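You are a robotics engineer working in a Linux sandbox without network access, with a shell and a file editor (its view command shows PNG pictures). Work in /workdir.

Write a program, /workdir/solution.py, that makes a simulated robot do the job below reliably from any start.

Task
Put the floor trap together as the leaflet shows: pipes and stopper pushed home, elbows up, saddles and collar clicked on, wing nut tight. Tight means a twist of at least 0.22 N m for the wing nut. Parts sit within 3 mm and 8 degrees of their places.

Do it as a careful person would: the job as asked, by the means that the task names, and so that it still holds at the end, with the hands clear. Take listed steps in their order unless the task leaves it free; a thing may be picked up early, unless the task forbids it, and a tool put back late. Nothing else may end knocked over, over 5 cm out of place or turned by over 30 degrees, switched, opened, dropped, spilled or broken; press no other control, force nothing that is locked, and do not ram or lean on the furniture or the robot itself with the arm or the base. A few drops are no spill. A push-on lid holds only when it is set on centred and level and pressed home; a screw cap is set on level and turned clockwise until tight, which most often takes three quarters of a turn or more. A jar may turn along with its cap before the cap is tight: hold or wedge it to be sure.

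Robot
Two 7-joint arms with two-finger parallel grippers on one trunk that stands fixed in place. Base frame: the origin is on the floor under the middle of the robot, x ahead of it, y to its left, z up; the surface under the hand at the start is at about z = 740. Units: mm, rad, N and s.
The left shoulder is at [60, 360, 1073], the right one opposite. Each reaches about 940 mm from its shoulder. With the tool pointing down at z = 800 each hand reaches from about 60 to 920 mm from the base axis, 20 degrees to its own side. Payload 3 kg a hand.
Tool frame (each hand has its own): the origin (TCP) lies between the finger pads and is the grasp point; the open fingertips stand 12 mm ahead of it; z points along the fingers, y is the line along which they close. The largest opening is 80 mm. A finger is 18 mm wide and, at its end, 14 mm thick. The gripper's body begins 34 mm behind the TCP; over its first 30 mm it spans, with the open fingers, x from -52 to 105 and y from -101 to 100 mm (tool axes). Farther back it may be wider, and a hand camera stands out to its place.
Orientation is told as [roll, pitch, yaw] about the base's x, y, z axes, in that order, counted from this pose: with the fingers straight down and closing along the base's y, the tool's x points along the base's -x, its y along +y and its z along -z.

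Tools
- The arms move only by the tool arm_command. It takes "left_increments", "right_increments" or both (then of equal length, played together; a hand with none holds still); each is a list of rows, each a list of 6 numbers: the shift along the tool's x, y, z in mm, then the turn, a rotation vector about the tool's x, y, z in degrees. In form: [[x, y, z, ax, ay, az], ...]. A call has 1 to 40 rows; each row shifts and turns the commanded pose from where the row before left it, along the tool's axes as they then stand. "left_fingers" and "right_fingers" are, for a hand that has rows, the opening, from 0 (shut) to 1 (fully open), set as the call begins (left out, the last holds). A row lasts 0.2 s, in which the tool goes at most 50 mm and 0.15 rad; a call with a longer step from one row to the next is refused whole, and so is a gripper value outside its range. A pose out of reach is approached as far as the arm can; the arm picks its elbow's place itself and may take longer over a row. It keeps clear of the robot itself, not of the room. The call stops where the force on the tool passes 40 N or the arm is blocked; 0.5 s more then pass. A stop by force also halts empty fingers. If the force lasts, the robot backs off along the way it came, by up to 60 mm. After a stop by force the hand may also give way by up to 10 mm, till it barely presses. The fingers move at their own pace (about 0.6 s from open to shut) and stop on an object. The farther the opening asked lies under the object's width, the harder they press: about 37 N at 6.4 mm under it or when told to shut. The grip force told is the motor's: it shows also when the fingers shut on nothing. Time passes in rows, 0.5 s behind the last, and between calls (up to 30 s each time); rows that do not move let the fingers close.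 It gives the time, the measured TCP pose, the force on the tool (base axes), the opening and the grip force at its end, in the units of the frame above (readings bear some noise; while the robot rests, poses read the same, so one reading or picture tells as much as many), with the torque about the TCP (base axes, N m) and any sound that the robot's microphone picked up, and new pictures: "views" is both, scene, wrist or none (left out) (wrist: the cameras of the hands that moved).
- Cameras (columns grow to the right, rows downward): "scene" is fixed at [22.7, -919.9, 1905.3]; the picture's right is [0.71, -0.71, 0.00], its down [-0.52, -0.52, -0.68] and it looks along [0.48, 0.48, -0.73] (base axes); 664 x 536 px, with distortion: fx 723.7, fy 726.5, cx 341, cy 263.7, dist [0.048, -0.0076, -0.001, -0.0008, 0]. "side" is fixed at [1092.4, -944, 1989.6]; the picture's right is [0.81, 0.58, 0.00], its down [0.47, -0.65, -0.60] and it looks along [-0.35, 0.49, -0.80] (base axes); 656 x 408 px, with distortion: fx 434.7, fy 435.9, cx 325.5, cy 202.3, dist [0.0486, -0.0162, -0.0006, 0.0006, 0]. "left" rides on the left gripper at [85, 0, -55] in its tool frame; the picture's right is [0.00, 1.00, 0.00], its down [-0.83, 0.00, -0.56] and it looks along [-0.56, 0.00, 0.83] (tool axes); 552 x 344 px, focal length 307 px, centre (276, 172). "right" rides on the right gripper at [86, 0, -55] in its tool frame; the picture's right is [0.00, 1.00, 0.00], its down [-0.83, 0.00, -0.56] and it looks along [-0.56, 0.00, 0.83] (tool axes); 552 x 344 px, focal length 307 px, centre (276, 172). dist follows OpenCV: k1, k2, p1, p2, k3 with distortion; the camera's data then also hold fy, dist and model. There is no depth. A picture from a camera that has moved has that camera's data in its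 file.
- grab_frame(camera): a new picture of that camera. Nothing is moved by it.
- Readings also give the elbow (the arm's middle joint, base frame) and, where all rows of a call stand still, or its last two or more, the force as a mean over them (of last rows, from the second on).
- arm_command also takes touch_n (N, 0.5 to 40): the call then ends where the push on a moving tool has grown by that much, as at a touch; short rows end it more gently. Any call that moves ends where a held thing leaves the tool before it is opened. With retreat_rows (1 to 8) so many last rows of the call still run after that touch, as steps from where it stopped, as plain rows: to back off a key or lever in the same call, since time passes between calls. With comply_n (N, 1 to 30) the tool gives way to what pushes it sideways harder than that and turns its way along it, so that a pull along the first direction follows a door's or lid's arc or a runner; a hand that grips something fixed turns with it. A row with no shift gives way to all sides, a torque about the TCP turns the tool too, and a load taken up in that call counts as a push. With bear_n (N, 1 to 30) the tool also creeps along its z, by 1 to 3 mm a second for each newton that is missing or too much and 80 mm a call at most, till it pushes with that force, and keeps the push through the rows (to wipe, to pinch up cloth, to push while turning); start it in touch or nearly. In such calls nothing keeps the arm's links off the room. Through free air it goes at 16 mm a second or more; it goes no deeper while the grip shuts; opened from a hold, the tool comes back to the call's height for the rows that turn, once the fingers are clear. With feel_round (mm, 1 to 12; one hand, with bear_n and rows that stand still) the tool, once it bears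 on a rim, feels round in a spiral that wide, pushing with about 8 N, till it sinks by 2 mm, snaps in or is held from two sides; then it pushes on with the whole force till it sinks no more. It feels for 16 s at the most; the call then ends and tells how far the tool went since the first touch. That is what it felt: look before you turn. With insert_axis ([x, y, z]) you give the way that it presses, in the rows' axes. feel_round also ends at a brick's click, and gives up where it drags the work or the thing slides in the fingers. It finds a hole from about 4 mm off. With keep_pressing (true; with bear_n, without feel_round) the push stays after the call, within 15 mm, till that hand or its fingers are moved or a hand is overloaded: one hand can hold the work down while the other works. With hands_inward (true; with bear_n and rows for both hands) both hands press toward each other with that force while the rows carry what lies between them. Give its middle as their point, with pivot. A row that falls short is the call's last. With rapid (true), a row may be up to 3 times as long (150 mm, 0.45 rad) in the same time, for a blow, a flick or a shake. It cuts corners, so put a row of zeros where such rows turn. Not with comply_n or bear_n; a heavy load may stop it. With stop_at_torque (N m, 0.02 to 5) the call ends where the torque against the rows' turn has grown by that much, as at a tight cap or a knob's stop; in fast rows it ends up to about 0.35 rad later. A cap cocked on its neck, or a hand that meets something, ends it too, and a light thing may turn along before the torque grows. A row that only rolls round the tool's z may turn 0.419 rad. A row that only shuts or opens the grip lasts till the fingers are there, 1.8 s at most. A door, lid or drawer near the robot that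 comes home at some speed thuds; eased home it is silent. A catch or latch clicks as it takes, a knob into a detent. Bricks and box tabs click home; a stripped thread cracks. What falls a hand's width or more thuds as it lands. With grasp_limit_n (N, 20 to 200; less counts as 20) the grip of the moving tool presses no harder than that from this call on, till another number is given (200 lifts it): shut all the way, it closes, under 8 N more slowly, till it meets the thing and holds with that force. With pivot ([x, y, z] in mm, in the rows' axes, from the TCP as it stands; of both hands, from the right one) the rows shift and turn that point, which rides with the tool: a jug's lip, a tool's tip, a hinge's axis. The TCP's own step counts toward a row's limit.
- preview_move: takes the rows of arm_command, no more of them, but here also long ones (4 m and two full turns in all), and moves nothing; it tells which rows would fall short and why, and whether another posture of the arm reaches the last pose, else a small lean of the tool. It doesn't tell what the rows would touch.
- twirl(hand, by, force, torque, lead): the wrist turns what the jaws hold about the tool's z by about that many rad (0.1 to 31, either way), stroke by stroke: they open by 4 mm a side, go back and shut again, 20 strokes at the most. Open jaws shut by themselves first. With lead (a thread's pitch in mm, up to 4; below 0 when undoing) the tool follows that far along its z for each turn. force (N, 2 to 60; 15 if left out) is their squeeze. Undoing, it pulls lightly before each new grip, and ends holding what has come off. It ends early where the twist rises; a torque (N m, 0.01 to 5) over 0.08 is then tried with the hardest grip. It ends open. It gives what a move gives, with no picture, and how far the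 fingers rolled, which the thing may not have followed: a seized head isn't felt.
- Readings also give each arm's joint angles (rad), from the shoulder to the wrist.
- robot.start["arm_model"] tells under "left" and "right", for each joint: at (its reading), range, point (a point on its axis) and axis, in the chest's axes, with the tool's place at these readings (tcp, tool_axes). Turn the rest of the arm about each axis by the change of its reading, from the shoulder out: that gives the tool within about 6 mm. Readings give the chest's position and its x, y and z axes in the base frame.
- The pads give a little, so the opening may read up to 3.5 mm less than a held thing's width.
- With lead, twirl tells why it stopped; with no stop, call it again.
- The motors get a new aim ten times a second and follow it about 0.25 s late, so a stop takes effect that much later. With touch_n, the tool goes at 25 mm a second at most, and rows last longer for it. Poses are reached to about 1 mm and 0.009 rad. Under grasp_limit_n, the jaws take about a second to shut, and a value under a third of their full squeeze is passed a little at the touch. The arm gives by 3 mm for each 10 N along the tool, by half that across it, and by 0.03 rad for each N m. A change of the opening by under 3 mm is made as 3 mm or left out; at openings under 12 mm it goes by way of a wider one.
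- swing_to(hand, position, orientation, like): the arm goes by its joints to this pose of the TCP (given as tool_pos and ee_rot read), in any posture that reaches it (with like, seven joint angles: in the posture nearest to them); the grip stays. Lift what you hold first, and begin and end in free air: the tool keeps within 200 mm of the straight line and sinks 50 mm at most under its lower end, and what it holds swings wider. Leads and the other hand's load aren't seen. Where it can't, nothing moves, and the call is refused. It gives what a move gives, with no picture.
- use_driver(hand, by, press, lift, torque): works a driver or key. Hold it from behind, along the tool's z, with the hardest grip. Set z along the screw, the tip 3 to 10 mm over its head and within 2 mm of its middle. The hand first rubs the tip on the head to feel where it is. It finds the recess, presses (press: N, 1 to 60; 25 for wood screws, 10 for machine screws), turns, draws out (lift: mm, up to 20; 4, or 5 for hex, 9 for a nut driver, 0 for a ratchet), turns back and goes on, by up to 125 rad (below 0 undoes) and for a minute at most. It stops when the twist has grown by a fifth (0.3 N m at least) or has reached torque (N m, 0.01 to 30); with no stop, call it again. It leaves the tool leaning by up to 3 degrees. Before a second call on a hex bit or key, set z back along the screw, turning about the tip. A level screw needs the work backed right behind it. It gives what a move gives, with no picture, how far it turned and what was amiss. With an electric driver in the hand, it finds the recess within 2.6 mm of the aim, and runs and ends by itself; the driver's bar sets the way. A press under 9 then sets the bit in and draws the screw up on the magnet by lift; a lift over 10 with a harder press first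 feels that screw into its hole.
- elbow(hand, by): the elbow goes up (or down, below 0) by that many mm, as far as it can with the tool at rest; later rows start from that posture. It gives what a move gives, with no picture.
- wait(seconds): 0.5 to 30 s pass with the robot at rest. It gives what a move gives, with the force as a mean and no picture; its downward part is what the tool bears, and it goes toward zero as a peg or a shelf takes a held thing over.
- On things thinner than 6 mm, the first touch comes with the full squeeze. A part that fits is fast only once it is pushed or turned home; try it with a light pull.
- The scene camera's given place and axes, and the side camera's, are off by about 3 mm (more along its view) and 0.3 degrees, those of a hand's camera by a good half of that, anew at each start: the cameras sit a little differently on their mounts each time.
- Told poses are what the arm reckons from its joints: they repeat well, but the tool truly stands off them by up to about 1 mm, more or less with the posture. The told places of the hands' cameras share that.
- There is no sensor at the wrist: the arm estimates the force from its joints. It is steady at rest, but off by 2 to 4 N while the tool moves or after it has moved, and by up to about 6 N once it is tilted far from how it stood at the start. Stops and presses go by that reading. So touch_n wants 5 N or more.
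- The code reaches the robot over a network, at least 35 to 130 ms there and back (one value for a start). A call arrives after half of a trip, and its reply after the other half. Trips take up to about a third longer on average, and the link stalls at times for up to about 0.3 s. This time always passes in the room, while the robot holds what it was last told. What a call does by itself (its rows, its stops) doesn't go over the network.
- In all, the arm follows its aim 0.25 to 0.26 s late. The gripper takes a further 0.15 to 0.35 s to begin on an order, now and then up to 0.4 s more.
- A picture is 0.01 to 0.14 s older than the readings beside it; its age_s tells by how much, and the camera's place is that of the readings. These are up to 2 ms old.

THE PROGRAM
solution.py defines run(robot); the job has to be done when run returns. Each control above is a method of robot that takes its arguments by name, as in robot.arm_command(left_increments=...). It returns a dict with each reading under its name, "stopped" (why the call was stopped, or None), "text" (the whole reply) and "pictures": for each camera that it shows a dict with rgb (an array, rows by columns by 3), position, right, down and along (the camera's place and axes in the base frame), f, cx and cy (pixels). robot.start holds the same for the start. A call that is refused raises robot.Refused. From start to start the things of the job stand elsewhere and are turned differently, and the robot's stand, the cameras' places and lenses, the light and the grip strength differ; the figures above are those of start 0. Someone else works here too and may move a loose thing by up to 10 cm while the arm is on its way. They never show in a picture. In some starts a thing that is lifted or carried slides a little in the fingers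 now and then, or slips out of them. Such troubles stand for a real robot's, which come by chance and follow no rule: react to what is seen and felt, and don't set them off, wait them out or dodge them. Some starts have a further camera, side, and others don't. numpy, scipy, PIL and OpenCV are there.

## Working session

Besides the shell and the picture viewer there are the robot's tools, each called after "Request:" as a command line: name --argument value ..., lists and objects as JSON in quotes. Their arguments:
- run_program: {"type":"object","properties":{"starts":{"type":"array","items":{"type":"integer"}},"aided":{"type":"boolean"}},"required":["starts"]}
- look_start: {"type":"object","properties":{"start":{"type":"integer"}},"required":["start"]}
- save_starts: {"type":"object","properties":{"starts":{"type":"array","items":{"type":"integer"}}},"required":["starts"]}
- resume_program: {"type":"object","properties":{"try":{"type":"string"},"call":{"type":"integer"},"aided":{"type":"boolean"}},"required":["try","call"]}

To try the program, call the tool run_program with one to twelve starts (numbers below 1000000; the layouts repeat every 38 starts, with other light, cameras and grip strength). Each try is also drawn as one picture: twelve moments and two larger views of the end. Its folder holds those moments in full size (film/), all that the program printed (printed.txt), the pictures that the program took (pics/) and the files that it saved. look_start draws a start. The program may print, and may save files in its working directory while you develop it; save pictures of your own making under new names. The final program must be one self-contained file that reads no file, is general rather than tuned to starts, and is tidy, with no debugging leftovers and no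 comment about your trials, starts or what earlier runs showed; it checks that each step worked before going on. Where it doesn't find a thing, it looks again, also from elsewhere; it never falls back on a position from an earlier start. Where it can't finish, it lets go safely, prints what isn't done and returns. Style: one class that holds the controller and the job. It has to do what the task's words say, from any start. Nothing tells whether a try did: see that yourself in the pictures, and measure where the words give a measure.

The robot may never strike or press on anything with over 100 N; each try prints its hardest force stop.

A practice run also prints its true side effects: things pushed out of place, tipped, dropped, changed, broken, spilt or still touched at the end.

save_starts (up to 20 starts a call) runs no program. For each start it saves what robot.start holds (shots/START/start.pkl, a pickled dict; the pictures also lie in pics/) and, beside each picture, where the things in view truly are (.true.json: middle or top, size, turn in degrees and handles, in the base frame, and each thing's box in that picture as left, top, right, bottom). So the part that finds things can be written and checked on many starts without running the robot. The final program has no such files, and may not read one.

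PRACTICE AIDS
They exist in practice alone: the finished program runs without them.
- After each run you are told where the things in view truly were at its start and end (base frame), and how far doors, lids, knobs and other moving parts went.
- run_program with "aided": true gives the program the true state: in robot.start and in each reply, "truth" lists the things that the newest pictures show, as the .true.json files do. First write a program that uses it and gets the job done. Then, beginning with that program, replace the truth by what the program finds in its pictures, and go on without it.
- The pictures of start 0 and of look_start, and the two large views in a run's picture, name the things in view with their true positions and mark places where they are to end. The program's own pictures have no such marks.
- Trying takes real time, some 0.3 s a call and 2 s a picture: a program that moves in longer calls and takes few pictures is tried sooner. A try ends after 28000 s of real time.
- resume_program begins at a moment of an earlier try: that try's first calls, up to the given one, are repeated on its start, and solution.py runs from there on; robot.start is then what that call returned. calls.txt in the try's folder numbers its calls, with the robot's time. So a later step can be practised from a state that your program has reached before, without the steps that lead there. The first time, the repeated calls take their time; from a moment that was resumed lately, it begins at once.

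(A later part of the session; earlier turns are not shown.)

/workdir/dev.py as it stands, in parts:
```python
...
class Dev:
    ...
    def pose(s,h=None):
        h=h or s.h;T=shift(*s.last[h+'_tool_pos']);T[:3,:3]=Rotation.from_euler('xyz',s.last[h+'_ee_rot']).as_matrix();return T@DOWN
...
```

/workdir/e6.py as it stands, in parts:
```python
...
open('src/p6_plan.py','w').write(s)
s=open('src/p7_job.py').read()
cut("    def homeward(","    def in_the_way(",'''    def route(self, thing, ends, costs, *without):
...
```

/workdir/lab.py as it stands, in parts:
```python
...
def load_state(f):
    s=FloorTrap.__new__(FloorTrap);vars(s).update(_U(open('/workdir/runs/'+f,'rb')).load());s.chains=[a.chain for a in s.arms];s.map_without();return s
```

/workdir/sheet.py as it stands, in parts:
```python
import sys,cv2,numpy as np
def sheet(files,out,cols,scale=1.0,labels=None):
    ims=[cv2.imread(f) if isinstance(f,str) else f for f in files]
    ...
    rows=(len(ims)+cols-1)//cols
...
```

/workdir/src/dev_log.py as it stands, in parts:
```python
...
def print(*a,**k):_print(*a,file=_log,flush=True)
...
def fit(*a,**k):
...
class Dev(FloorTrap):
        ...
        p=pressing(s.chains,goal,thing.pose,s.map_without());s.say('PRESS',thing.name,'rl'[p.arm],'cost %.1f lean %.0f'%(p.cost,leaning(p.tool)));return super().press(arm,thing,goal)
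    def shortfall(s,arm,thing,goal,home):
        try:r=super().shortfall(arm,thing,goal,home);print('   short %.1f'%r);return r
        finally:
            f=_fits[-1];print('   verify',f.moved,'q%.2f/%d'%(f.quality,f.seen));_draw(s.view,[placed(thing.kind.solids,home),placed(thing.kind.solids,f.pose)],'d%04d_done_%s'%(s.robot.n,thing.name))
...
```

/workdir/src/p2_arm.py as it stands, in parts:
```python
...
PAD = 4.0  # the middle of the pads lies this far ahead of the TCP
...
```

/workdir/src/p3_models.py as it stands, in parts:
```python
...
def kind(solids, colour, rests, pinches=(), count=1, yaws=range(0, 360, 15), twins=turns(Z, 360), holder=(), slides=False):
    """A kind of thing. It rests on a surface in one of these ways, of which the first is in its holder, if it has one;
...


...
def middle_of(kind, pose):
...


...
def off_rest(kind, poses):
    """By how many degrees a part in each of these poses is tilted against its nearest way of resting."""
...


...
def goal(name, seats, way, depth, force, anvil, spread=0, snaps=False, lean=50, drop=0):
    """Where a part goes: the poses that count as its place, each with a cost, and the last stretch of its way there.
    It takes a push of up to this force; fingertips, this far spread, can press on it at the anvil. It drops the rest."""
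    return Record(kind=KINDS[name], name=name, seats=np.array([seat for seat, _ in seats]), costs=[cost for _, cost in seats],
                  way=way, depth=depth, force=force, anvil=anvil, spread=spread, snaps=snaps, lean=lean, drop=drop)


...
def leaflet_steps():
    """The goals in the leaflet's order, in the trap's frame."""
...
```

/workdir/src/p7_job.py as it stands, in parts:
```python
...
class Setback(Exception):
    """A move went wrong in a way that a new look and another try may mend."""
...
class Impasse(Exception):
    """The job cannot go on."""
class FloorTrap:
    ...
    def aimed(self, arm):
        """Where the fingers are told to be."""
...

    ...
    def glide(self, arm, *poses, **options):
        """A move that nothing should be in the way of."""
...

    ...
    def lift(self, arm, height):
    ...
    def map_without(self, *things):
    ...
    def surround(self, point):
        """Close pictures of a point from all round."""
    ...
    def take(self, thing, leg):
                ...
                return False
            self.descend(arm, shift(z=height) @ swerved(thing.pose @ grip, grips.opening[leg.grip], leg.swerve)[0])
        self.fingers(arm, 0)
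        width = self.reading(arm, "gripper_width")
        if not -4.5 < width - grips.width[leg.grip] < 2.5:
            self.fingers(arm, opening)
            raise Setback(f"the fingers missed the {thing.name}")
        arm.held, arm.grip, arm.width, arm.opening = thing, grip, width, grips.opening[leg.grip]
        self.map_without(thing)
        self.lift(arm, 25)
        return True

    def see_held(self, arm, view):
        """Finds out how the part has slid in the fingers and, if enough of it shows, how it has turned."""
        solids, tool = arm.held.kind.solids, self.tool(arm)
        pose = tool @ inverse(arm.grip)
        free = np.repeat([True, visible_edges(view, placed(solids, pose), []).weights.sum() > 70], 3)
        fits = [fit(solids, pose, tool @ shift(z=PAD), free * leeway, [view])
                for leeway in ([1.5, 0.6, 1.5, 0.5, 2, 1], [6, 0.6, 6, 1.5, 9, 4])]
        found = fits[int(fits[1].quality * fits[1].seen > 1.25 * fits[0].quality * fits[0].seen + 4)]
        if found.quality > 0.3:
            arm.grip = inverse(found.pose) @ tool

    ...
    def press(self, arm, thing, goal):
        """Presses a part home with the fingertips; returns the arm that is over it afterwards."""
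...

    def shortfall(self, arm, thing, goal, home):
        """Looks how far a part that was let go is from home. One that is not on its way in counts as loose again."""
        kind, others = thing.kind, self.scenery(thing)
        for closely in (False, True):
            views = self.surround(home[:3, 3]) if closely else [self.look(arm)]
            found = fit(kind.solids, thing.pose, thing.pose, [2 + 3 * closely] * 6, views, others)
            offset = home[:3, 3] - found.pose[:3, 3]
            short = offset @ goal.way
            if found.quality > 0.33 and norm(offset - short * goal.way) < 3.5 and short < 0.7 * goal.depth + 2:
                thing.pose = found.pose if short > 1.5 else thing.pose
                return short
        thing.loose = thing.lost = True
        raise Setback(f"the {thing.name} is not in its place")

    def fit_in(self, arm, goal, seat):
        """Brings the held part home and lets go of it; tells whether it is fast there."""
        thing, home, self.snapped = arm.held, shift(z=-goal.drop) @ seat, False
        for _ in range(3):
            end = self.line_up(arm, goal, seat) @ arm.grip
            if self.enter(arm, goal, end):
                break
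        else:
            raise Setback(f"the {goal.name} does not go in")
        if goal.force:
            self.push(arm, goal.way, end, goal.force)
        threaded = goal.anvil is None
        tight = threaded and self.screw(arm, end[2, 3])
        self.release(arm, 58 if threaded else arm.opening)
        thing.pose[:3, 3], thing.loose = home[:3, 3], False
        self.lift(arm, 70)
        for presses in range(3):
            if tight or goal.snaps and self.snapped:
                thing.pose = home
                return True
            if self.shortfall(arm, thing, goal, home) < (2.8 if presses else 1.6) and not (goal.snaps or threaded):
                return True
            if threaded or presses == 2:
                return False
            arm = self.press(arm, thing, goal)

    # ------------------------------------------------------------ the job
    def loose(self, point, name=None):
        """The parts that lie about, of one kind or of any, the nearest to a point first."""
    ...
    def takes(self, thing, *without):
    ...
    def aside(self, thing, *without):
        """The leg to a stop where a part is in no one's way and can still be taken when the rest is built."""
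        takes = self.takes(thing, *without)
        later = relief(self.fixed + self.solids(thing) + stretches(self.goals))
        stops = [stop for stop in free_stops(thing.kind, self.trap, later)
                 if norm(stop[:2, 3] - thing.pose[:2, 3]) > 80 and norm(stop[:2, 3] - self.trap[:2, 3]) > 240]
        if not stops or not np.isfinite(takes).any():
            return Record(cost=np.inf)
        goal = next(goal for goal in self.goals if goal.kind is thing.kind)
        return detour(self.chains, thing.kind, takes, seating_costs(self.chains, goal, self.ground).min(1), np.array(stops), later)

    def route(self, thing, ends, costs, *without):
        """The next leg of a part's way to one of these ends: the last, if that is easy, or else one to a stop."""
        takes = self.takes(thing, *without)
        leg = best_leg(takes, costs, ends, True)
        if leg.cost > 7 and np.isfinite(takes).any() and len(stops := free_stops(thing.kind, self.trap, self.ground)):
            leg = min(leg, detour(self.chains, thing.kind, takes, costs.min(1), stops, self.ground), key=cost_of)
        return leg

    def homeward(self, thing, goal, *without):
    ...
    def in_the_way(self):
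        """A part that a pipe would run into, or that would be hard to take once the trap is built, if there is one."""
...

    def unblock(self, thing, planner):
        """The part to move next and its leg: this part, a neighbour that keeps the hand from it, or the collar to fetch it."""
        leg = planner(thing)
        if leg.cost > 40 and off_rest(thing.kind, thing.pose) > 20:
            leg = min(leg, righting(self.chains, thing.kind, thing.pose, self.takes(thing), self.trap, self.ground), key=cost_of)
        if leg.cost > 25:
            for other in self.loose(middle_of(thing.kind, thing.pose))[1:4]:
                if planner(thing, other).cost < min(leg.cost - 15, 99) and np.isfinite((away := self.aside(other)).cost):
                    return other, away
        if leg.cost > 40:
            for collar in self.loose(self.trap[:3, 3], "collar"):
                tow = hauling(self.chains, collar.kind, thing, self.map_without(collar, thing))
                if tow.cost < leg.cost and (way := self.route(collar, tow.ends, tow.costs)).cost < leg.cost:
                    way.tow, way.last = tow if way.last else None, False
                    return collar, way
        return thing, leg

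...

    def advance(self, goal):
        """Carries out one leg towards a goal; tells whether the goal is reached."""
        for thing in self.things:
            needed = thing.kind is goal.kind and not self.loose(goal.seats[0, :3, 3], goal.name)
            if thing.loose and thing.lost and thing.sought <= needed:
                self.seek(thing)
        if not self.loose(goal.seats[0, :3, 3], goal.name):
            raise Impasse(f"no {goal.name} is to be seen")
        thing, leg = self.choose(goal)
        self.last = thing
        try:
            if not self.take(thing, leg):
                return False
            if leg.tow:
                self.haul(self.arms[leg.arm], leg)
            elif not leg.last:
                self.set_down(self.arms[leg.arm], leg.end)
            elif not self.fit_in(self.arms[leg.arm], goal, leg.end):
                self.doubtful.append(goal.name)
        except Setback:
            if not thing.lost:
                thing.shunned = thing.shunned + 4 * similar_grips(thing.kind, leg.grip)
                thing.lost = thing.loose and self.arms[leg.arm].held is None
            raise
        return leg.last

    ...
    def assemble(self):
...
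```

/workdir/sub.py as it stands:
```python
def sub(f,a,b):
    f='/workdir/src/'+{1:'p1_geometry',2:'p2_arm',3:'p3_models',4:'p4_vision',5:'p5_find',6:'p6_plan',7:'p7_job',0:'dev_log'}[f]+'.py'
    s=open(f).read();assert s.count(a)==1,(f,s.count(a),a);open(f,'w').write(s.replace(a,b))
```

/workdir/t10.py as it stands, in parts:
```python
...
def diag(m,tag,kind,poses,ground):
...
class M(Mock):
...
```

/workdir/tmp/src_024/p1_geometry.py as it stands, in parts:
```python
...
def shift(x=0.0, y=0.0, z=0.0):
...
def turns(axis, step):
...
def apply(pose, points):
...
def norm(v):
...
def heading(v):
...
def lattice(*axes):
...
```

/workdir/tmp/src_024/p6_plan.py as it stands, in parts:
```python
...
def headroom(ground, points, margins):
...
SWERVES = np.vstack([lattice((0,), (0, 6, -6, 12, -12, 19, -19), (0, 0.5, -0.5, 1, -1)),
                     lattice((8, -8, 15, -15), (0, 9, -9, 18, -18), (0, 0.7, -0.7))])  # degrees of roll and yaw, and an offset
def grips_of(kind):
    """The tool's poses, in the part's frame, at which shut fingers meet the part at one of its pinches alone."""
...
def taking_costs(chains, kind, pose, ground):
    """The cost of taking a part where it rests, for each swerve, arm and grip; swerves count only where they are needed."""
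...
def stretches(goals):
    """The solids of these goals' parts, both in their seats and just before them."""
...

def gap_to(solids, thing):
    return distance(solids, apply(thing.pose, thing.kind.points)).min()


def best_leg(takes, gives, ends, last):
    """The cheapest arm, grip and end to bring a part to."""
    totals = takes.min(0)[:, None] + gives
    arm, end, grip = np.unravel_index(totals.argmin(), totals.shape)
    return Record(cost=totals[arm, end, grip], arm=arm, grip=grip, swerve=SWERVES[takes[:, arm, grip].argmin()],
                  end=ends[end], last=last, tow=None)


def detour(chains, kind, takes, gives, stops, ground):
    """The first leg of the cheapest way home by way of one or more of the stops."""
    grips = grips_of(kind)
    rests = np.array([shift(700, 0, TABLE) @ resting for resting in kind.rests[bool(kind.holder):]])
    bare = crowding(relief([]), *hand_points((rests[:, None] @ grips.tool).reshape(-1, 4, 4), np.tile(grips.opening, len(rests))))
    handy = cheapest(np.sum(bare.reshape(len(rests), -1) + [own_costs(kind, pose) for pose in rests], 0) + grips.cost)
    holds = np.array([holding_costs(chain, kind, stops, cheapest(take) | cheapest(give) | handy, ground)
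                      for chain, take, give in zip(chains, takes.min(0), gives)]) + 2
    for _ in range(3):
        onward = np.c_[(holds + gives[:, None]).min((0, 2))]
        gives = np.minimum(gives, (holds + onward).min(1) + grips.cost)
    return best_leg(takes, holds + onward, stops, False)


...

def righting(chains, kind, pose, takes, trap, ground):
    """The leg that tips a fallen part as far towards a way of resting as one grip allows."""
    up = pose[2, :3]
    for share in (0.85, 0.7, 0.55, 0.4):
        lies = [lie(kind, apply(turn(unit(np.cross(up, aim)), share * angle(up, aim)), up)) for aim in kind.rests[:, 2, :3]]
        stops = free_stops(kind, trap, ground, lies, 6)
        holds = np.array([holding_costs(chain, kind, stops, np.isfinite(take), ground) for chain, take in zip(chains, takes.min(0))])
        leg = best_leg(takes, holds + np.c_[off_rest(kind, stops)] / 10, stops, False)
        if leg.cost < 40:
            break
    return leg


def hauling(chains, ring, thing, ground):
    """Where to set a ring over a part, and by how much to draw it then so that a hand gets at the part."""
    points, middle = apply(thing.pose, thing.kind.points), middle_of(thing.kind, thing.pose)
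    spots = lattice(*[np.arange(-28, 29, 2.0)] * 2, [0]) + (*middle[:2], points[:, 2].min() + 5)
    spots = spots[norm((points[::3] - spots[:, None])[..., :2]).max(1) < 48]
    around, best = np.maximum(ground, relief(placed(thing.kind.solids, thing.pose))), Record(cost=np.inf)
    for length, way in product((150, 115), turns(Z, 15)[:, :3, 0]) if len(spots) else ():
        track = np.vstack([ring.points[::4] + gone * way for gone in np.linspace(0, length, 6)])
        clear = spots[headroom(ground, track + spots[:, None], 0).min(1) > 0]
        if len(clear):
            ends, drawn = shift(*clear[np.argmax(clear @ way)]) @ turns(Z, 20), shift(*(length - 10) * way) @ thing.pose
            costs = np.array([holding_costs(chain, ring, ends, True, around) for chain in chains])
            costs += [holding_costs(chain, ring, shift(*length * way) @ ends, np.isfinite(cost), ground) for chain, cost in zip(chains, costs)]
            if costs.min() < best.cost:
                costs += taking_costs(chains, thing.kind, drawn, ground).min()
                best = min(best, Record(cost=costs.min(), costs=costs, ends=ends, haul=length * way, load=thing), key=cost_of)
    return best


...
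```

View /workdir/tmp/a.png

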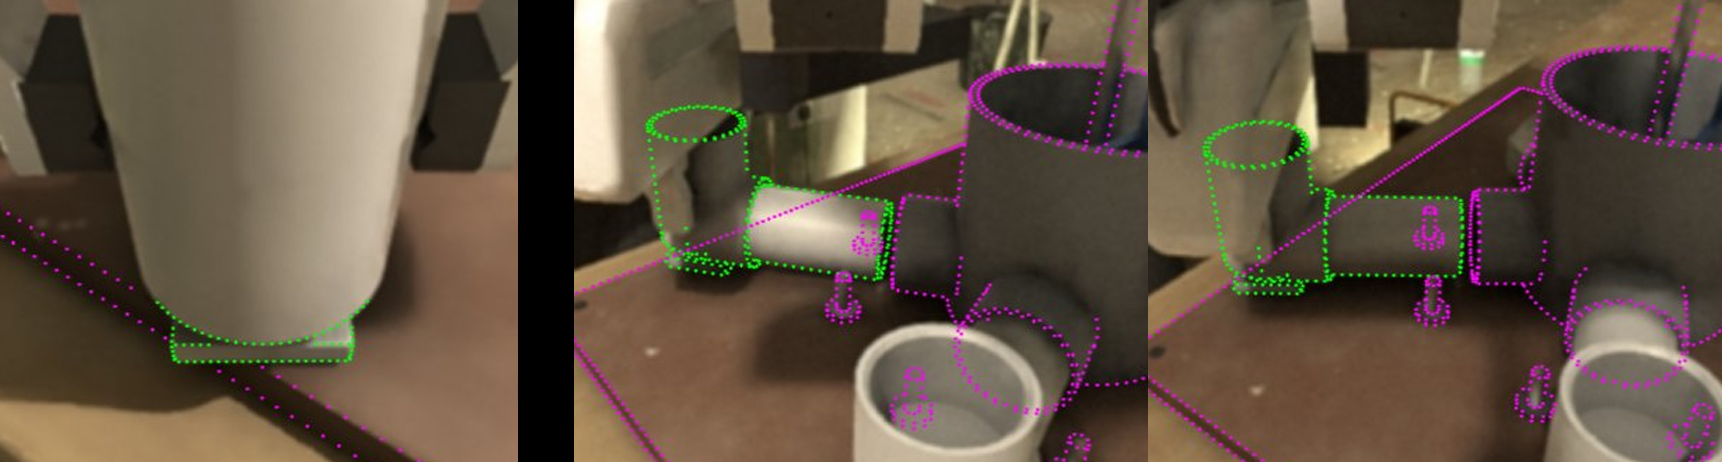

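```bash
cd /workdir && cat > e9.py <<'E'
from sub import sub
sub(7,'''        fits = [fit(solids, pose, tool @ shift(z=PAD), free * leeway, [view])
                for leeway in ([1.5, 0.6, 1.5, 0.5, 2, 1], [6, 0.6, 6, 1.5, 9, 4])]
        found = fits[int(fits[1].quality * fits[1].seen > 1.25 * fits[0].quality * fits[0].seen + 4)]
''','''        near, far = (fit(solids, pose, tool @ shift(z=PAD), free * leeway, [view])
                     for leeway in ([1.5, 0.6, 1.5, 0.5, 0, 1], [6, 0.6, 6, 1.5, 9, 4]))
        margin = 1.03 if abs(far.moved[4]) > 2 else 1.25
        found = far if far.quality * far.seen > margin * near.quality * near.seen + 4 else near
''')
sub(6,'''def gap_to(solids, thing):''','''def remaining(goal, pose):
    """How far a part at this pose still has to go along its goal's way, and how far beside that way it is."""
    offset = goal.seats[0, :3, 3] - goal.drop * Z - pose[:3, 3]
    return offset @ goal.way, norm(np.cross(offset, goal.way))


def gap_to(solids, thing):''')
sub(7,'''        self.map_without(thing)
        self.lift(arm, 25)
        return True
''','''        self.map_without(thing)
        goal = self.goals[0]
        short, beside = remaining(goal, thing.pose)
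        if thing.kind is goal.kind and beside < 12 and (inside := goal.depth + goal.drop + 8 - short) > 0:
            self.glide(arm, shift(*-inside * goal.way) @ self.aimed(arm), pace=4)
        self.lift(arm, 25)
        return True
''')
sub(7,'''    def shortfall(self, arm, thing, goal, home):''','''    def shortfall(self, arm, thing, goal):''')
sub(7,'self.surround(home[:3, 3]) if closely','self.surround(thing.pose[:3, 3]) if closely')
sub(7,'''            offset = home[:3, 3] - found.pose[:3, 3]
            short = offset @ goal.way
            if found.quality > 0.33 and norm(offset - short * goal.way) < 3.5 and short < 0.7 * goal.depth + 2:''','''            short, beside = remaining(goal, found.pose)
            if found.quality > 0.33 and beside < 3.5 and short < 0.7 * goal.depth + 2:''')
sub(7,'''        for presses in range(3):
            if tight or goal.snaps and self.snapped:
                thing.pose = home
                return True
            if self.shortfall(arm, thing, goal, home) < (2.8 if presses else 1.6) and not (goal.snaps or threaded):
                return True
            if threaded or presses == 2:
                return False
            arm = self.press(arm, thing, goal)
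''','''        for pressed in (False, True):
            if tight or goal.snaps and self.snapped:
                thing.pose = home
                return True
            if self.shortfall(arm, thing, goal) < (2.8 if pressed else 1.6) and not (goal.snaps or threaded):
                return True
            if not (pressed or threaded):
                arm = self.press(arm, thing, goal)
        if threaded or goal.refits == 3:
            return False
        thing.loose, goal.refits = True, goal.refits + 1
        raise Setback(f"the {goal.name} is not fast")
''')
sub(3,'snaps=snaps, lean=lean, drop=drop)','snaps=snaps, lean=lean, drop=drop, refits=0)')
sub(0,'''    def shortfall(s,arm,thing,goal,home):
        try:r=super().shortfall(arm,thing,goal,home)''','''    def shortfall(s,arm,thing,goal):
        home=thing.pose.copy()
        try:r=super().shortfall(arm,thing,goal)''')
E
python3 e9.py && cat > t39.py <<'E'
from t10 import *
from lab import _U
def mock(f):
    m=M.__new__(Mock);S=load_state(f);vars(m).update(vars(S));G=leaflet_steps()[-len(m.goals):]
    for g in G:g.seats,g.way=m.trap@g.seats,m.trap[:3,:3]@g.way
    m.goals=G;m.line=f;m.legs=0;m.take_stock=lambda:None;m.readings={};return m
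if __name__=='__main__':
    m=mock('025_start30/state_98.pkl');print(m.things[0].pose[:3,3]-m.trap[:3,3],heading(m.things[0].pose[:3,1]))
    th=min((t for t in m.things if t.name=='saddle'),key=lambda t:norm(t.pose[:2,3]-m.trap[:2,3]-(175,0)));col=m.loose(m.trap[:3,3],'collar')[0];ring=col.kind
    diag(m,'take',th.kind,th.pose[None],m.map_without(th))
    others=m.loose(middle_of(th.kind,th.pose))[1:4];print([(o.name,o.pose[:2,3].round()) for o in others])
    for wo in [[]]+[[o] for o in others]+[others]:
        t0=time.time();tow=hauling(m.chains,ring,th,m.map_without(col,th,*wo));print([o.name for o in wo],tow.cost,getattr(tow,'haul',None),time.time()-t0)
    ground=m.map_without(col,th,*others);points,middle=apply(th.pose,th.kind.points),middle_of(th.kind,th.pose)
    spots=lattice(*[np.arange(-28,29,2.0)]*2,[0])+(*middle[:2],points[:,2].min()+5);spots=spots[norm((points-spots[:,None])[...,:2]).max(1)<48];print(len(spots),spots.min(0),spots.max(0))
    for length in (150,115,80):
      for haul in length*turns(Z,15)[:,:3,0]:
        track=np.vstack([ring.points[::4]+share*haul for share in np.linspace(0,1,8)]);h=headroom(ground,track+spots[:,None],0).min(1)
        if h.max()>0:
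            print(haul.round(),h.max(),(h>0).sum(),taking_costs(m.chains,th.kind,shift(*.9*haul)@th.pose,ground).min())
            c=spots[h>0];diag(m,'   ',ring,shift(*c[np.argmax(c@haul)])@turns(Z,20)[:1],ground)
E
OMP_NUM_THREADS=1 python3 t39.py
```

```text
[249.45 -31.2  -11.  ] 91.38175276080797
take grips 950 own 346 body 28 fingers 194 both 23 | r ik 6 +hand 0 +arm 0 | l ik 0 +hand 0 +arm 0
[('saddle', array([ 837., -296.])), ('baffle', array([ 780., -305.])), ('stopper', array([880., 148.]))]
[] inf None 1.279756784439087
['saddle'] 3.0765951543008363 [  -0. -150.    0.] 2.025841474533081
['baffle'] inf None 0.9537208080291748
['stopper'] inf None 0.9363858699798584
['saddle', 'baffle', 'stopper'] 1.9661943390291208 [  -0. -150.    0.] 2.0719776153564453
32 [ 871.05 -106.01  745.08] [881.05 -94.01 745.08]
[  0. 150.   0.] 4.082330223285339 5 inf
    grips 1296 own 792 body 201 fingers 712 both 201 | r ik 192 +hand 71 +arm 62 | l ik 0 +hand 0 +arm 0
[  -0. -150.    0.] 4.082330223285339 13 1.1912945422025094
    grips 1296 own 792 body 210 fingers 680 both 210 | r ik 186 +hand 76 +arm 63 | l ik 0 +hand 0 +arm 0
[  0. 115.   0.] 4.082330223285339 7 inf
    grips 1296 own 792 body 197 fingers 684 both 197 | r ik 182 +hand 66 +arm 54 | l ik 0 +hand 0 +arm 0
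[  -0. -115.    0.] 4.082330223285339 13 1.3389584922208488
    grips 1296 own 792 body 210 fingers 680 both 210 | r ik 186 +hand 76 +arm 63 | l ik 0 +hand 0 +arm 0
[ 0. 80.  0.] 4.082330223285339 7 inf
    grips 1296 own 792 body 197 fingers 684 both 197 | r ik 182 +hand 66 +arm 54 | l ik 0 +hand 0 +arm 0
[ -0. -80.   0.] 4.082330223285339 13 1.6780250650192448
    grips 1296 own 792 body 210 fingers 680 both 210 | r ik 186 +hand 76 +arm 63 | l ik 0 +hand 0 +arm 0
```

```bash
cd /workdir && cat > e10.py <<'E'
from sub import sub
sub(6,'''def best_leg(takes, gives, ends, last):''','''def best_leg(thing, takes, gives, ends, last):''')
sub(6,'''    return Record(cost=totals[arm, end, grip], arm=arm, grip=grip, swerve=SWERVES[takes[:, arm, grip].argmin()],
                  end=ends[end], last=last, tow=None)''','''    return Record(thing=thing, cost=totals[arm, end, grip], arm=arm, grip=grip, swerve=SWERVES[takes[:, arm, grip].argmin()],
                  end=ends[end], last=last, tow=None)''')
sub(6,'''def detour(chains, kind, takes, gives, stops, ground):
    """The first leg of the cheapest way home by way of one or more of the stops."""
    grips = grips_of(kind)
''','''def detour(chains, thing, takes, gives, stops, ground):
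    """The first leg of the cheapest way home by way of one or more of the stops."""
    kind, grips = thing.kind, grips_of(thing.kind)
''')
sub(6,'return best_leg(takes, holds + onward, stops, False)','return best_leg(thing, takes, holds + onward, stops, False)')
sub(6,'def righting(chains, kind, pose, takes, trap, ground):','def righting(chains, thing, takes, trap, ground):')
sub(6,'    up = pose[2, :3]\n','    kind, up = thing.kind, thing.pose[2, :3]\n')
sub(6,'leg = best_leg(takes, holds + np.c_','leg = best_leg(thing, takes, holds + np.c_')
sub(6,'product((150, 115), turns','product((150, 115, 80), turns')
sub(7,'return detour(self.chains, thing.kind, takes, seating_costs','return detour(self.chains, thing, takes, seating_costs')
sub(7,'leg = best_leg(takes, costs, ends, True)','leg = best_leg(thing, takes, costs, ends, True)')
sub(7,'detour(self.chains, thing.kind, takes, costs.min(1)','detour(self.chains, thing, takes, costs.min(1)')
s=open('src/p7_job.py').read();i=s.index('    def unblock(');j=s.index('    def advance(')
s=s[:i]+'''    def fetching(self, thing, *without):
        """The collar's next leg on its way to draw a part nearer."""
        for collar in self.loose(self.trap[:3, 3], "collar"):
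            tow = hauling(self.chains, collar.kind, thing, self.map_without(collar, thing, *without))
            if np.isfinite(tow.cost):
                leg = self.route(collar, tow.ends, tow.costs)
                leg.tow, leg.last = tow if leg.last else None, False
                return leg
        return Record(cost=np.inf)

    def cleared(self, thing, planner):
        """A part's leg by this planner or, if a neighbour is much in its way, the leg that moves the neighbour."""
        leg = planner(thing)
        if leg.cost > 25:
            for other in self.loose(middle_of(thing.kind, thing.pose))[1:4]:
                if planner(thing, other).cost < min(leg.cost - 15, 99) and np.isfinite((away := self.aside(other)).cost):
                    return away
        return leg

    def unblock(self, thing, planner):
        """The next leg for a part that may be hard to get at; it may have to be righted or fetched first."""
        leg = self.cleared(thing, planner)
        if leg.cost > 40 and off_rest(thing.kind, thing.pose) > 20:
            leg = min(leg, righting(self.chains, thing, self.takes(thing), self.trap, self.ground), key=cost_of)
        if leg.cost > 40:
            leg = min(leg, self.cleared(thing, self.fetching), key=cost_of)
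        return leg

    def choose(self, goal):
        """The next leg towards a goal."""
        while thing := self.in_the_way():
            if np.isfinite((leg := self.unblock(thing, self.aside)).cost):
                return leg
            thing.judged = thing.pose
        legs, things = [], sorted(self.loose(goal.seats[0, :3, 3], goal.name), key=lambda thing: thing is not self.last)
        for thing in [thing for thing in things if gap_to(stretches([goal]), thing) < 8] or things:
            legs.append(self.homeward(thing, goal))
            if legs[-1].cost < 25:
                return legs[-1]
        for thing in [leg.thing for leg in sorted(legs, key=cost_of)]:
            if np.isfinite((leg := self.unblock(thing, lambda part, *more: self.homeward(part, goal, *more))).cost):
                return leg
        raise Impasse(f"no grip leads the {goal.name} to its place")

'''+s[j:]
open('src/p7_job.py','w').write(s)
sub(7,'''        thing, leg = self.choose(goal)
        self.last = thing
''','''        leg = self.choose(goal)
        thing = self.last = leg.thing
''')
E
python3 e10.py && cat > t40.py <<'E'
from t39 import *
import io,contextlib
for f in sys.argv[1:]:
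    m=mock(f);t0=time.time();o=io.StringIO()
    with contextlib.redirect_stdout(o):
        try:m.assemble()
        except SystemError:pass
    print(m.line,'legs',m.legs,'t%.0f'%(time.time()-t0),'' if 'put together' in o.getvalue() else '!!! '+o.getvalue().strip(),flush=True)
E
OMP_NUM_THREADS=1 python3 t40.py 025_start30/state_98.pkl 025_start34/state_98.pkl; grep -o "bra:[^ ]*" tmp/plan38.txt | sed 's/.*:\(.\)[0-9]*(/\1(/' | sort | uniq -c | sort -rn | head -12
```

```text
025_start30/state_98.pkl *col:r3(10>10)HAUL[ -0. -80.   0.] baf:r1(7>10) out:l8(11>12) out:r3(19>26) sto:l8(19>19) sto:l2(19>19) bra:l6(3>3) bra:r1(3>0) bra:l2(3>0) bra:l1(3>0) sad:r19(9>9)s0,6,0.0 sad:r12(26>64) sad:r1(10>10) sad:r17(3>3) sad:l12(26>64) sad:l1(10>10) sad:r12(21>69) sad:r1(10>10) bun:l4(29>29) bun:l2(19>19) bun:l1(0>0) col:r3(19>19) lid:r1(0>0) nut:l6(0>0) legs 24 t24 
025_start34/state_98.pkl *sad:r19(10>10) baf:r1(7>10) out:l5(1>2) out:r1(2>0) sto:l2(19>19) bra:l6(3>3) bra:r1(3>0) bra:l2(3>0) bra:l1(3>0) sad:r12(26>64) sad:r1(10>10) sad:r12(26>64) sad:l1(10>10) sad:r12(26>64) sad:r1(10>10) bun:l6(4>4) bun:r1(0>0) bun:l1(0>0) bun:r1(0>0) col:r3(19>19) lid:r1(0>0) nut:r0(0>0) legs 22 t19 
     74 l(3>0)
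     25 r(3>0)
     23 l(3>3)
      7 l(12>10)
      4 r(12>10)
      2 r(6>10)
      2 l(13>13)
      1 l(6>10)
      1 l(13>10)
```

```bash
cd /workdir; ls; cat build.sh; wc -l src/*.py; ls runs | tail -15
```

```text
ba.py
base.py
build.sh
crop.py
dev.py
e1.py
e10.py
e2.py
e3.py
e4.py
e5.py
e6.py
e7.py
e8.py
e9.py
ev.sh
exp.py
geo.py
kin.py
lab.py
last.sh
m_grip.py
m_parts.py
m_trap.py
m_trap2.py
m_trap3.py
m_x.py
meas.py
mon.sh
pics
runs
sheet.py
shots
solution.py
src
start0
sub.py
t1.py
t10.py
t11.py
t12.py
t13.py
t14.py
t15.py
t16.py
t17.py
t18.py
t19.py
t2.py
t20.py
t21.py
t22.py
t23.py
t24.py
t25.py
t26.py
t27.py
t28.py
t29.py
t3.py
t30.py
t31.py
t32.py
t33.py
t34.py
t35.py
t36.py
t37.py
t38.py
t39.py
t4.py
t40.py
t5.py
t6.py
t7.py
t8.py
t9.py
tmp
truth.py
#!/bin/bash
# build.sh [resume_run call] ; STOP=name DROP="[('bung',lean,roll,h)]"
cd /workdir; cat src/p[1-7]*.py src/dev_log.py > solution.py
if [ -n "$1" ]; then echo "RESUME=('$1',$2)" >> solution.py; else echo "RESUME=None" >> solution.py; fi
echo "STOP='$STOP'" >> solution.py; echo "DROP=${DROP:-[]}" >> solution.py; python3 -c "import ast;ast.parse(open('solution.py').read())"
   22 src/dev_feel.py
   23 src/dev_inspect.py
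  114 src/dev_log.py
   19 src/dev_side.py
  162 src/p1_geometry.py
   56 src/p2_arm.py
  168 src/p3_models.py
  141 src/p4_vision.py
  170 src/p5_find.py
  289 src/p6_plan.py
  649 src/p7_job.py
 1813 total
023_start4
023_start9
024_start2
024_start20
024_start22
024_start29
024_start37
024_start4
025_start23
025_start30
025_start34
025_start36
025_start5
025_start7
026_start34
```

```bash
cd /workdir; cat src/p1*.py src/p2*.py
```

```text
from contextlib import suppress
from itertools import product
from types import SimpleNamespace as Record

import cv2
import numpy as np
from scipy.spatial.transform import Rotation

# ---------------------------------------------------------------- poses (4 x 4, mm and degrees)

X, Y, Z = np.eye(3)


def shift(x=0.0, y=0.0, z=0.0):
    pose = np.eye(4)
    pose[:3, 3] = x, y, z
    return pose


def turn(axis, degrees):
    pose = np.eye(4)
    pose[:3, :3] = cv2.Rodrigues(np.radians(degrees) * np.asarray(axis, float))[0]
    return pose


def turns(axis, step):
    return np.array([turn(axis, degrees) for degrees in range(0, 360, step)])


def nudge(six):
    """The pose of a shift followed by a rotation vector."""
    return shift(*six[:3]) @ turn(six[3:], 1.0)


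def inverse(pose):
    back = np.eye(4)
    back[:3, :3] = pose[:3, :3].T
    back[:3, 3] = -pose[:3, :3].T @ pose[:3, 3]
    return back


def difference(a, b):
    """The shift and rotation vector, in the axes of a, that lead from a to b."""
    step = inverse(a) @ b
    return np.r_[step[:3, 3], Rotation.from_matrix(step[:3, :3]).as_rotvec(degrees=True)]


def apply(pose, points):
    return points @ pose[:3, :3].T + pose[:3, 3]


def norm(v):
    return np.sqrt(np.sum(np.square(v), axis=-1))


def unit(v):
    return v / np.maximum(norm(v), 1e-9)[..., None]


def angle(a, b):
    return np.degrees(np.arccos(np.clip(unit(a) @ unit(b), -1, 1)))


def heading(v):
    return np.degrees(np.arctan2(v[1], v[0]))


def lattice(*axes):
    return np.stack(np.meshgrid(*axes, indexing="ij"), -1).reshape(-1, len(axes))


# ---------------------------------------------------------------- solids, extruded along their own z

def tube(inner, outer, low, high, at=np.eye(4)):
    return Record(at=at, back=inverse(at), low=low, high=high, inner=inner, outer=outer, corners=None)


def prism(corners, low, high, at=np.eye(4)):
    """A convex prism; the corners run counter-clockwise."""
    corners = np.array(corners, float)
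    sides = unit(np.roll(corners, -1, 0) - corners)
    normals = np.c_[sides[:, 1], -sides[:, 0]]
    return Record(at=at, back=inverse(at), low=low, high=high, corners=corners,
                  normals=normals, offsets=np.sum(normals * corners, 1))


def box(x0, x1, y0, y1, low, high, at=np.eye(4)):
    return prism([(x0, y0), (x1, y0), (x1, y1), (x0, y1)], low, high, at)


def placed(solids, pose):
    return [Record(**{**vars(s), "at": pose @ s.at, "back": s.back @ inverse(pose)}) for s in solids]


def distance(solids, points):
    """The distance of each point from the nearest solid, negative inside; never too large."""
    nearest = np.full(len(points), np.inf)
    for s in solids:
        p = apply(s.back, points)
        along = np.maximum(s.low - p[:, 2], p[:, 2] - s.high)
        if s.corners is None:
            radius = np.hypot(p[:, 0], p[:, 1])
            across = np.maximum(radius - s.outer, s.inner - radius) if s.inner else radius - s.outer
        else:
            across = (p[:, :2] @ s.normals.T - s.offsets).max(1)
        outside = np.hypot(np.maximum(along, 0), np.maximum(across, 0))
        nearest = np.minimum(nearest, outside + np.minimum(np.maximum(along, across), 0))
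    return nearest


def inset(slab, pose, points):
    """How far within the rim of a level prism at this pose the points lie, seen from above."""
    return (slab.offsets - apply(inverse(pose), points)[..., :2] @ slab.normals.T).min(-1)


def first_hit(solids, eye, rays, shrink=0.0):
    """How many ray lengths from the eye each ray first meets a solid."""
    nearest = np.full(len(rays), np.inf)
    for s in solids:
        o, d = apply(s.back, eye), rays @ s.at[:3, :3] + 1e-9
        ends = (s.low + shrink - o[2]) / d[:, 2], (s.high - shrink - o[2]) / d[:, 2]
        enter, leave = np.maximum(np.minimum(*ends), 0), np.maximum(*ends)
        if s.corners is None:
            a, b, c = d[:, 0] ** 2 + d[:, 1] ** 2, d[:, :2] @ o[:2], o[:2] @ o[:2]
            half = np.sqrt(np.maximum(b * b - a * (c - (s.outer - shrink) ** 2), 0))
            enter, leave = np.maximum(enter, (-b - half) / a), np.minimum(leave, (-b + half) / a)
            if s.inner:
                half = np.sqrt(np.maximum(b * b - a * (c - (s.inner + shrink) ** 2), 0))
                enter = np.where(np.abs(enter * a + b) < half, (-b + half) / a, enter)
        else:
            rate = d[:, :2] @ s.normals.T + 1e-12
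            cross = (s.offsets - shrink - s.normals @ o[:2]) / rate
            enter = np.maximum(enter, np.where(rate < 0, cross, 0).max(1))
            leave = np.minimum(leave, np.where(rate > 0, cross, np.inf).min(1))
        nearest = np.where(enter < leave, np.minimum(nearest, enter), nearest)
    return nearest


def outline(solids, eye, spacing):
    """Points and tangents along the edges and the limbs that the solids show to an eye."""
    points, tangents = [], []
    for s in solids:
        lines, own, ways = [], [], []
        if s.corners is None:
            for radius in filter(None, (s.inner, s.outer)):
                a = np.linspace(0, 2 * np.pi, max(8, int(2 * np.pi * radius / spacing)), endpoint=False)
                for z in (s.low, s.high):
                    own.append(np.c_[radius * np.cos(a), radius * np.sin(a), 0 * a + z])
                    ways.append(np.c_[-np.sin(a), np.cos(a), 0 * a])
            o = apply(s.back, eye)
            a = np.arctan2(o[1], o[0]) + np.array([1, -1]) * np.arccos(min(1, s.outer / (norm(o[:2]) + 1e-9)))
            posts = s.outer * np.c_[np.cos(a), np.sin(a)]
        else:
            posts = s.corners
            lines = [((*a, z), (*b, z)) for a, b in zip(posts, np.roll(posts, -1, 0)) for z in (s.low, s.high)]
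        for a, b in np.array(lines + [((*p, s.low), (*p, s.high)) for p in posts]):
            count = int(norm(b - a) / spacing + 0.3)
            own.append(a + np.outer((np.arange(count) + 0.5) / max(count, 1), b - a))
            ways.append(np.tile(unit(b - a), (count, 1)))
        points.append(apply(s.at, np.vstack(own)))
        tangents.append(np.vstack(ways) @ s.at[:3, :3].T)
    return np.vstack(points), np.vstack(tangents)


# ---------------------------------------------------------------- the arm and the hand

DOWN = np.diag([-1.0, 1.0, -1.0, 1.0])  # the tool with its fingers straight down
PAD = 4.0  # the middle of the pads lies this far ahead of the TCP
CAMERA = shift(85, 0, -55) @ turn(Y, -34.2) @ turn(Z, 90)  # the hand's camera in the tool's frame, but for its mount's error


def arm_chain(start, hand):
    model, chest = start["arm_model"][hand], np.eye(4)
    chest[:3, :3], chest[:3, 3] = np.transpose(start["chest axes"]), start["chest position"]
    tool = shift(*model["tcp"])
    tool[:3, :3] = Rotation.from_matrix(np.transpose(model["tool_axes"])).as_matrix()
    return Record(at=np.array(model["at"]), limits=np.array(model["range"]), tool=chest @ tool,
                  points=apply(chest, np.array(model["point"])), axes=unit(np.array(model["axis"])) @ chest[:3, :3].T)


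def forward(chain, joints):
    """For rows of joint angles: the tool's poses, and a point on each joint's axis and that axis."""
    count = len(joints)
    vectors = (joints - chain.at)[:, :, None] * chain.axes
    turns = Rotation.from_rotvec(vectors.reshape(-1, 3)).as_matrix().reshape(count, 7, 3, 3)
    steps = np.tile(np.eye(4), (count, 7, 1, 1))
    steps[..., :3, :3], steps[..., :3, 3] = turns, chain.points - np.einsum("nkij,kj->nki", turns, chain.points)
    for k in range(1, 7):
        steps[:, k] = steps[:, k - 1] @ steps[:, k]
    points = np.einsum("nkij,kj->nki", steps[..., :3, :3], chain.points) + steps[..., :3, 3]
    return steps[:, 6] @ chain.tool, points, np.einsum("nkij,kj->nki", steps[..., :3, :3], chain.axes)


def postures(chain, tools):
    """Joint angles, with the elbow up, for each of the tool's poses, and whether they reach it with room to spare."""
    tools = np.asarray(tools)
    joints = np.tile([0.0, 0.5, 0.0, 1.7, 0.0, 0.9, 0.0], (len(tools), 1))
    away = tools[:, :3, 3] - 150 * tools[:, :3, 2] - chain.points[0]
    joints[:, 0] = np.arctan2(away[:, 1], away[:, 0]) * np.sign(chain.axes[0, 2])
    straighten = np.array([0, 0, 1.0, 0, 0.3, 0, 0])
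    for step in range(16):
        now, points, axes = forward(chain, joints)
        twist = Rotation.from_matrix(tools[:, :3, :3] @ now[:, :3, :3].transpose(0, 2, 1))
        if step == 0:
            quaternion = twist.as_quat()
            joints[:, 6] = 2 * np.arctan2(np.sum(quaternion[:, :3] * axes[:, 6], 1), quaternion[:, 3])
            continue
        error = np.c_[(tools[:, :3, 3] - now[:, :3, 3]) / 300, twist.as_rotvec()]
        jacobian = np.concatenate([np.cross(axes, now[:, None, :3, 3] - points) / 300, axes], 2)
        pull = straighten * 0.02 * 0.6 ** step
        damping = pull + (0.02 * 0.6 ** step + 0.1 * norm(error) ** 2)[:, None]
        normal = jacobian @ jacobian.transpose(0, 2, 1) + damping[:, None] * np.eye(7)
        joints += np.linalg.solve(normal, jacobian @ error[..., None] - (pull * joints)[..., None])[..., 0]
        joints[:, 3] = np.maximum(joints[:, 3], 0.53)
    middle = chain.limits[6].mean()
    joints[:, 6] = (joints[:, 6] - middle + np.pi) % (2 * np.pi) - np.pi + middle
    spare = np.minimum(joints - chain.limits[:, 0], chain.limits[:, 1] - joints).min(1)
    return joints, (norm(error) < 3e-3) & (spare > 0.1) & (joints[:, 3] > 0.58)
```

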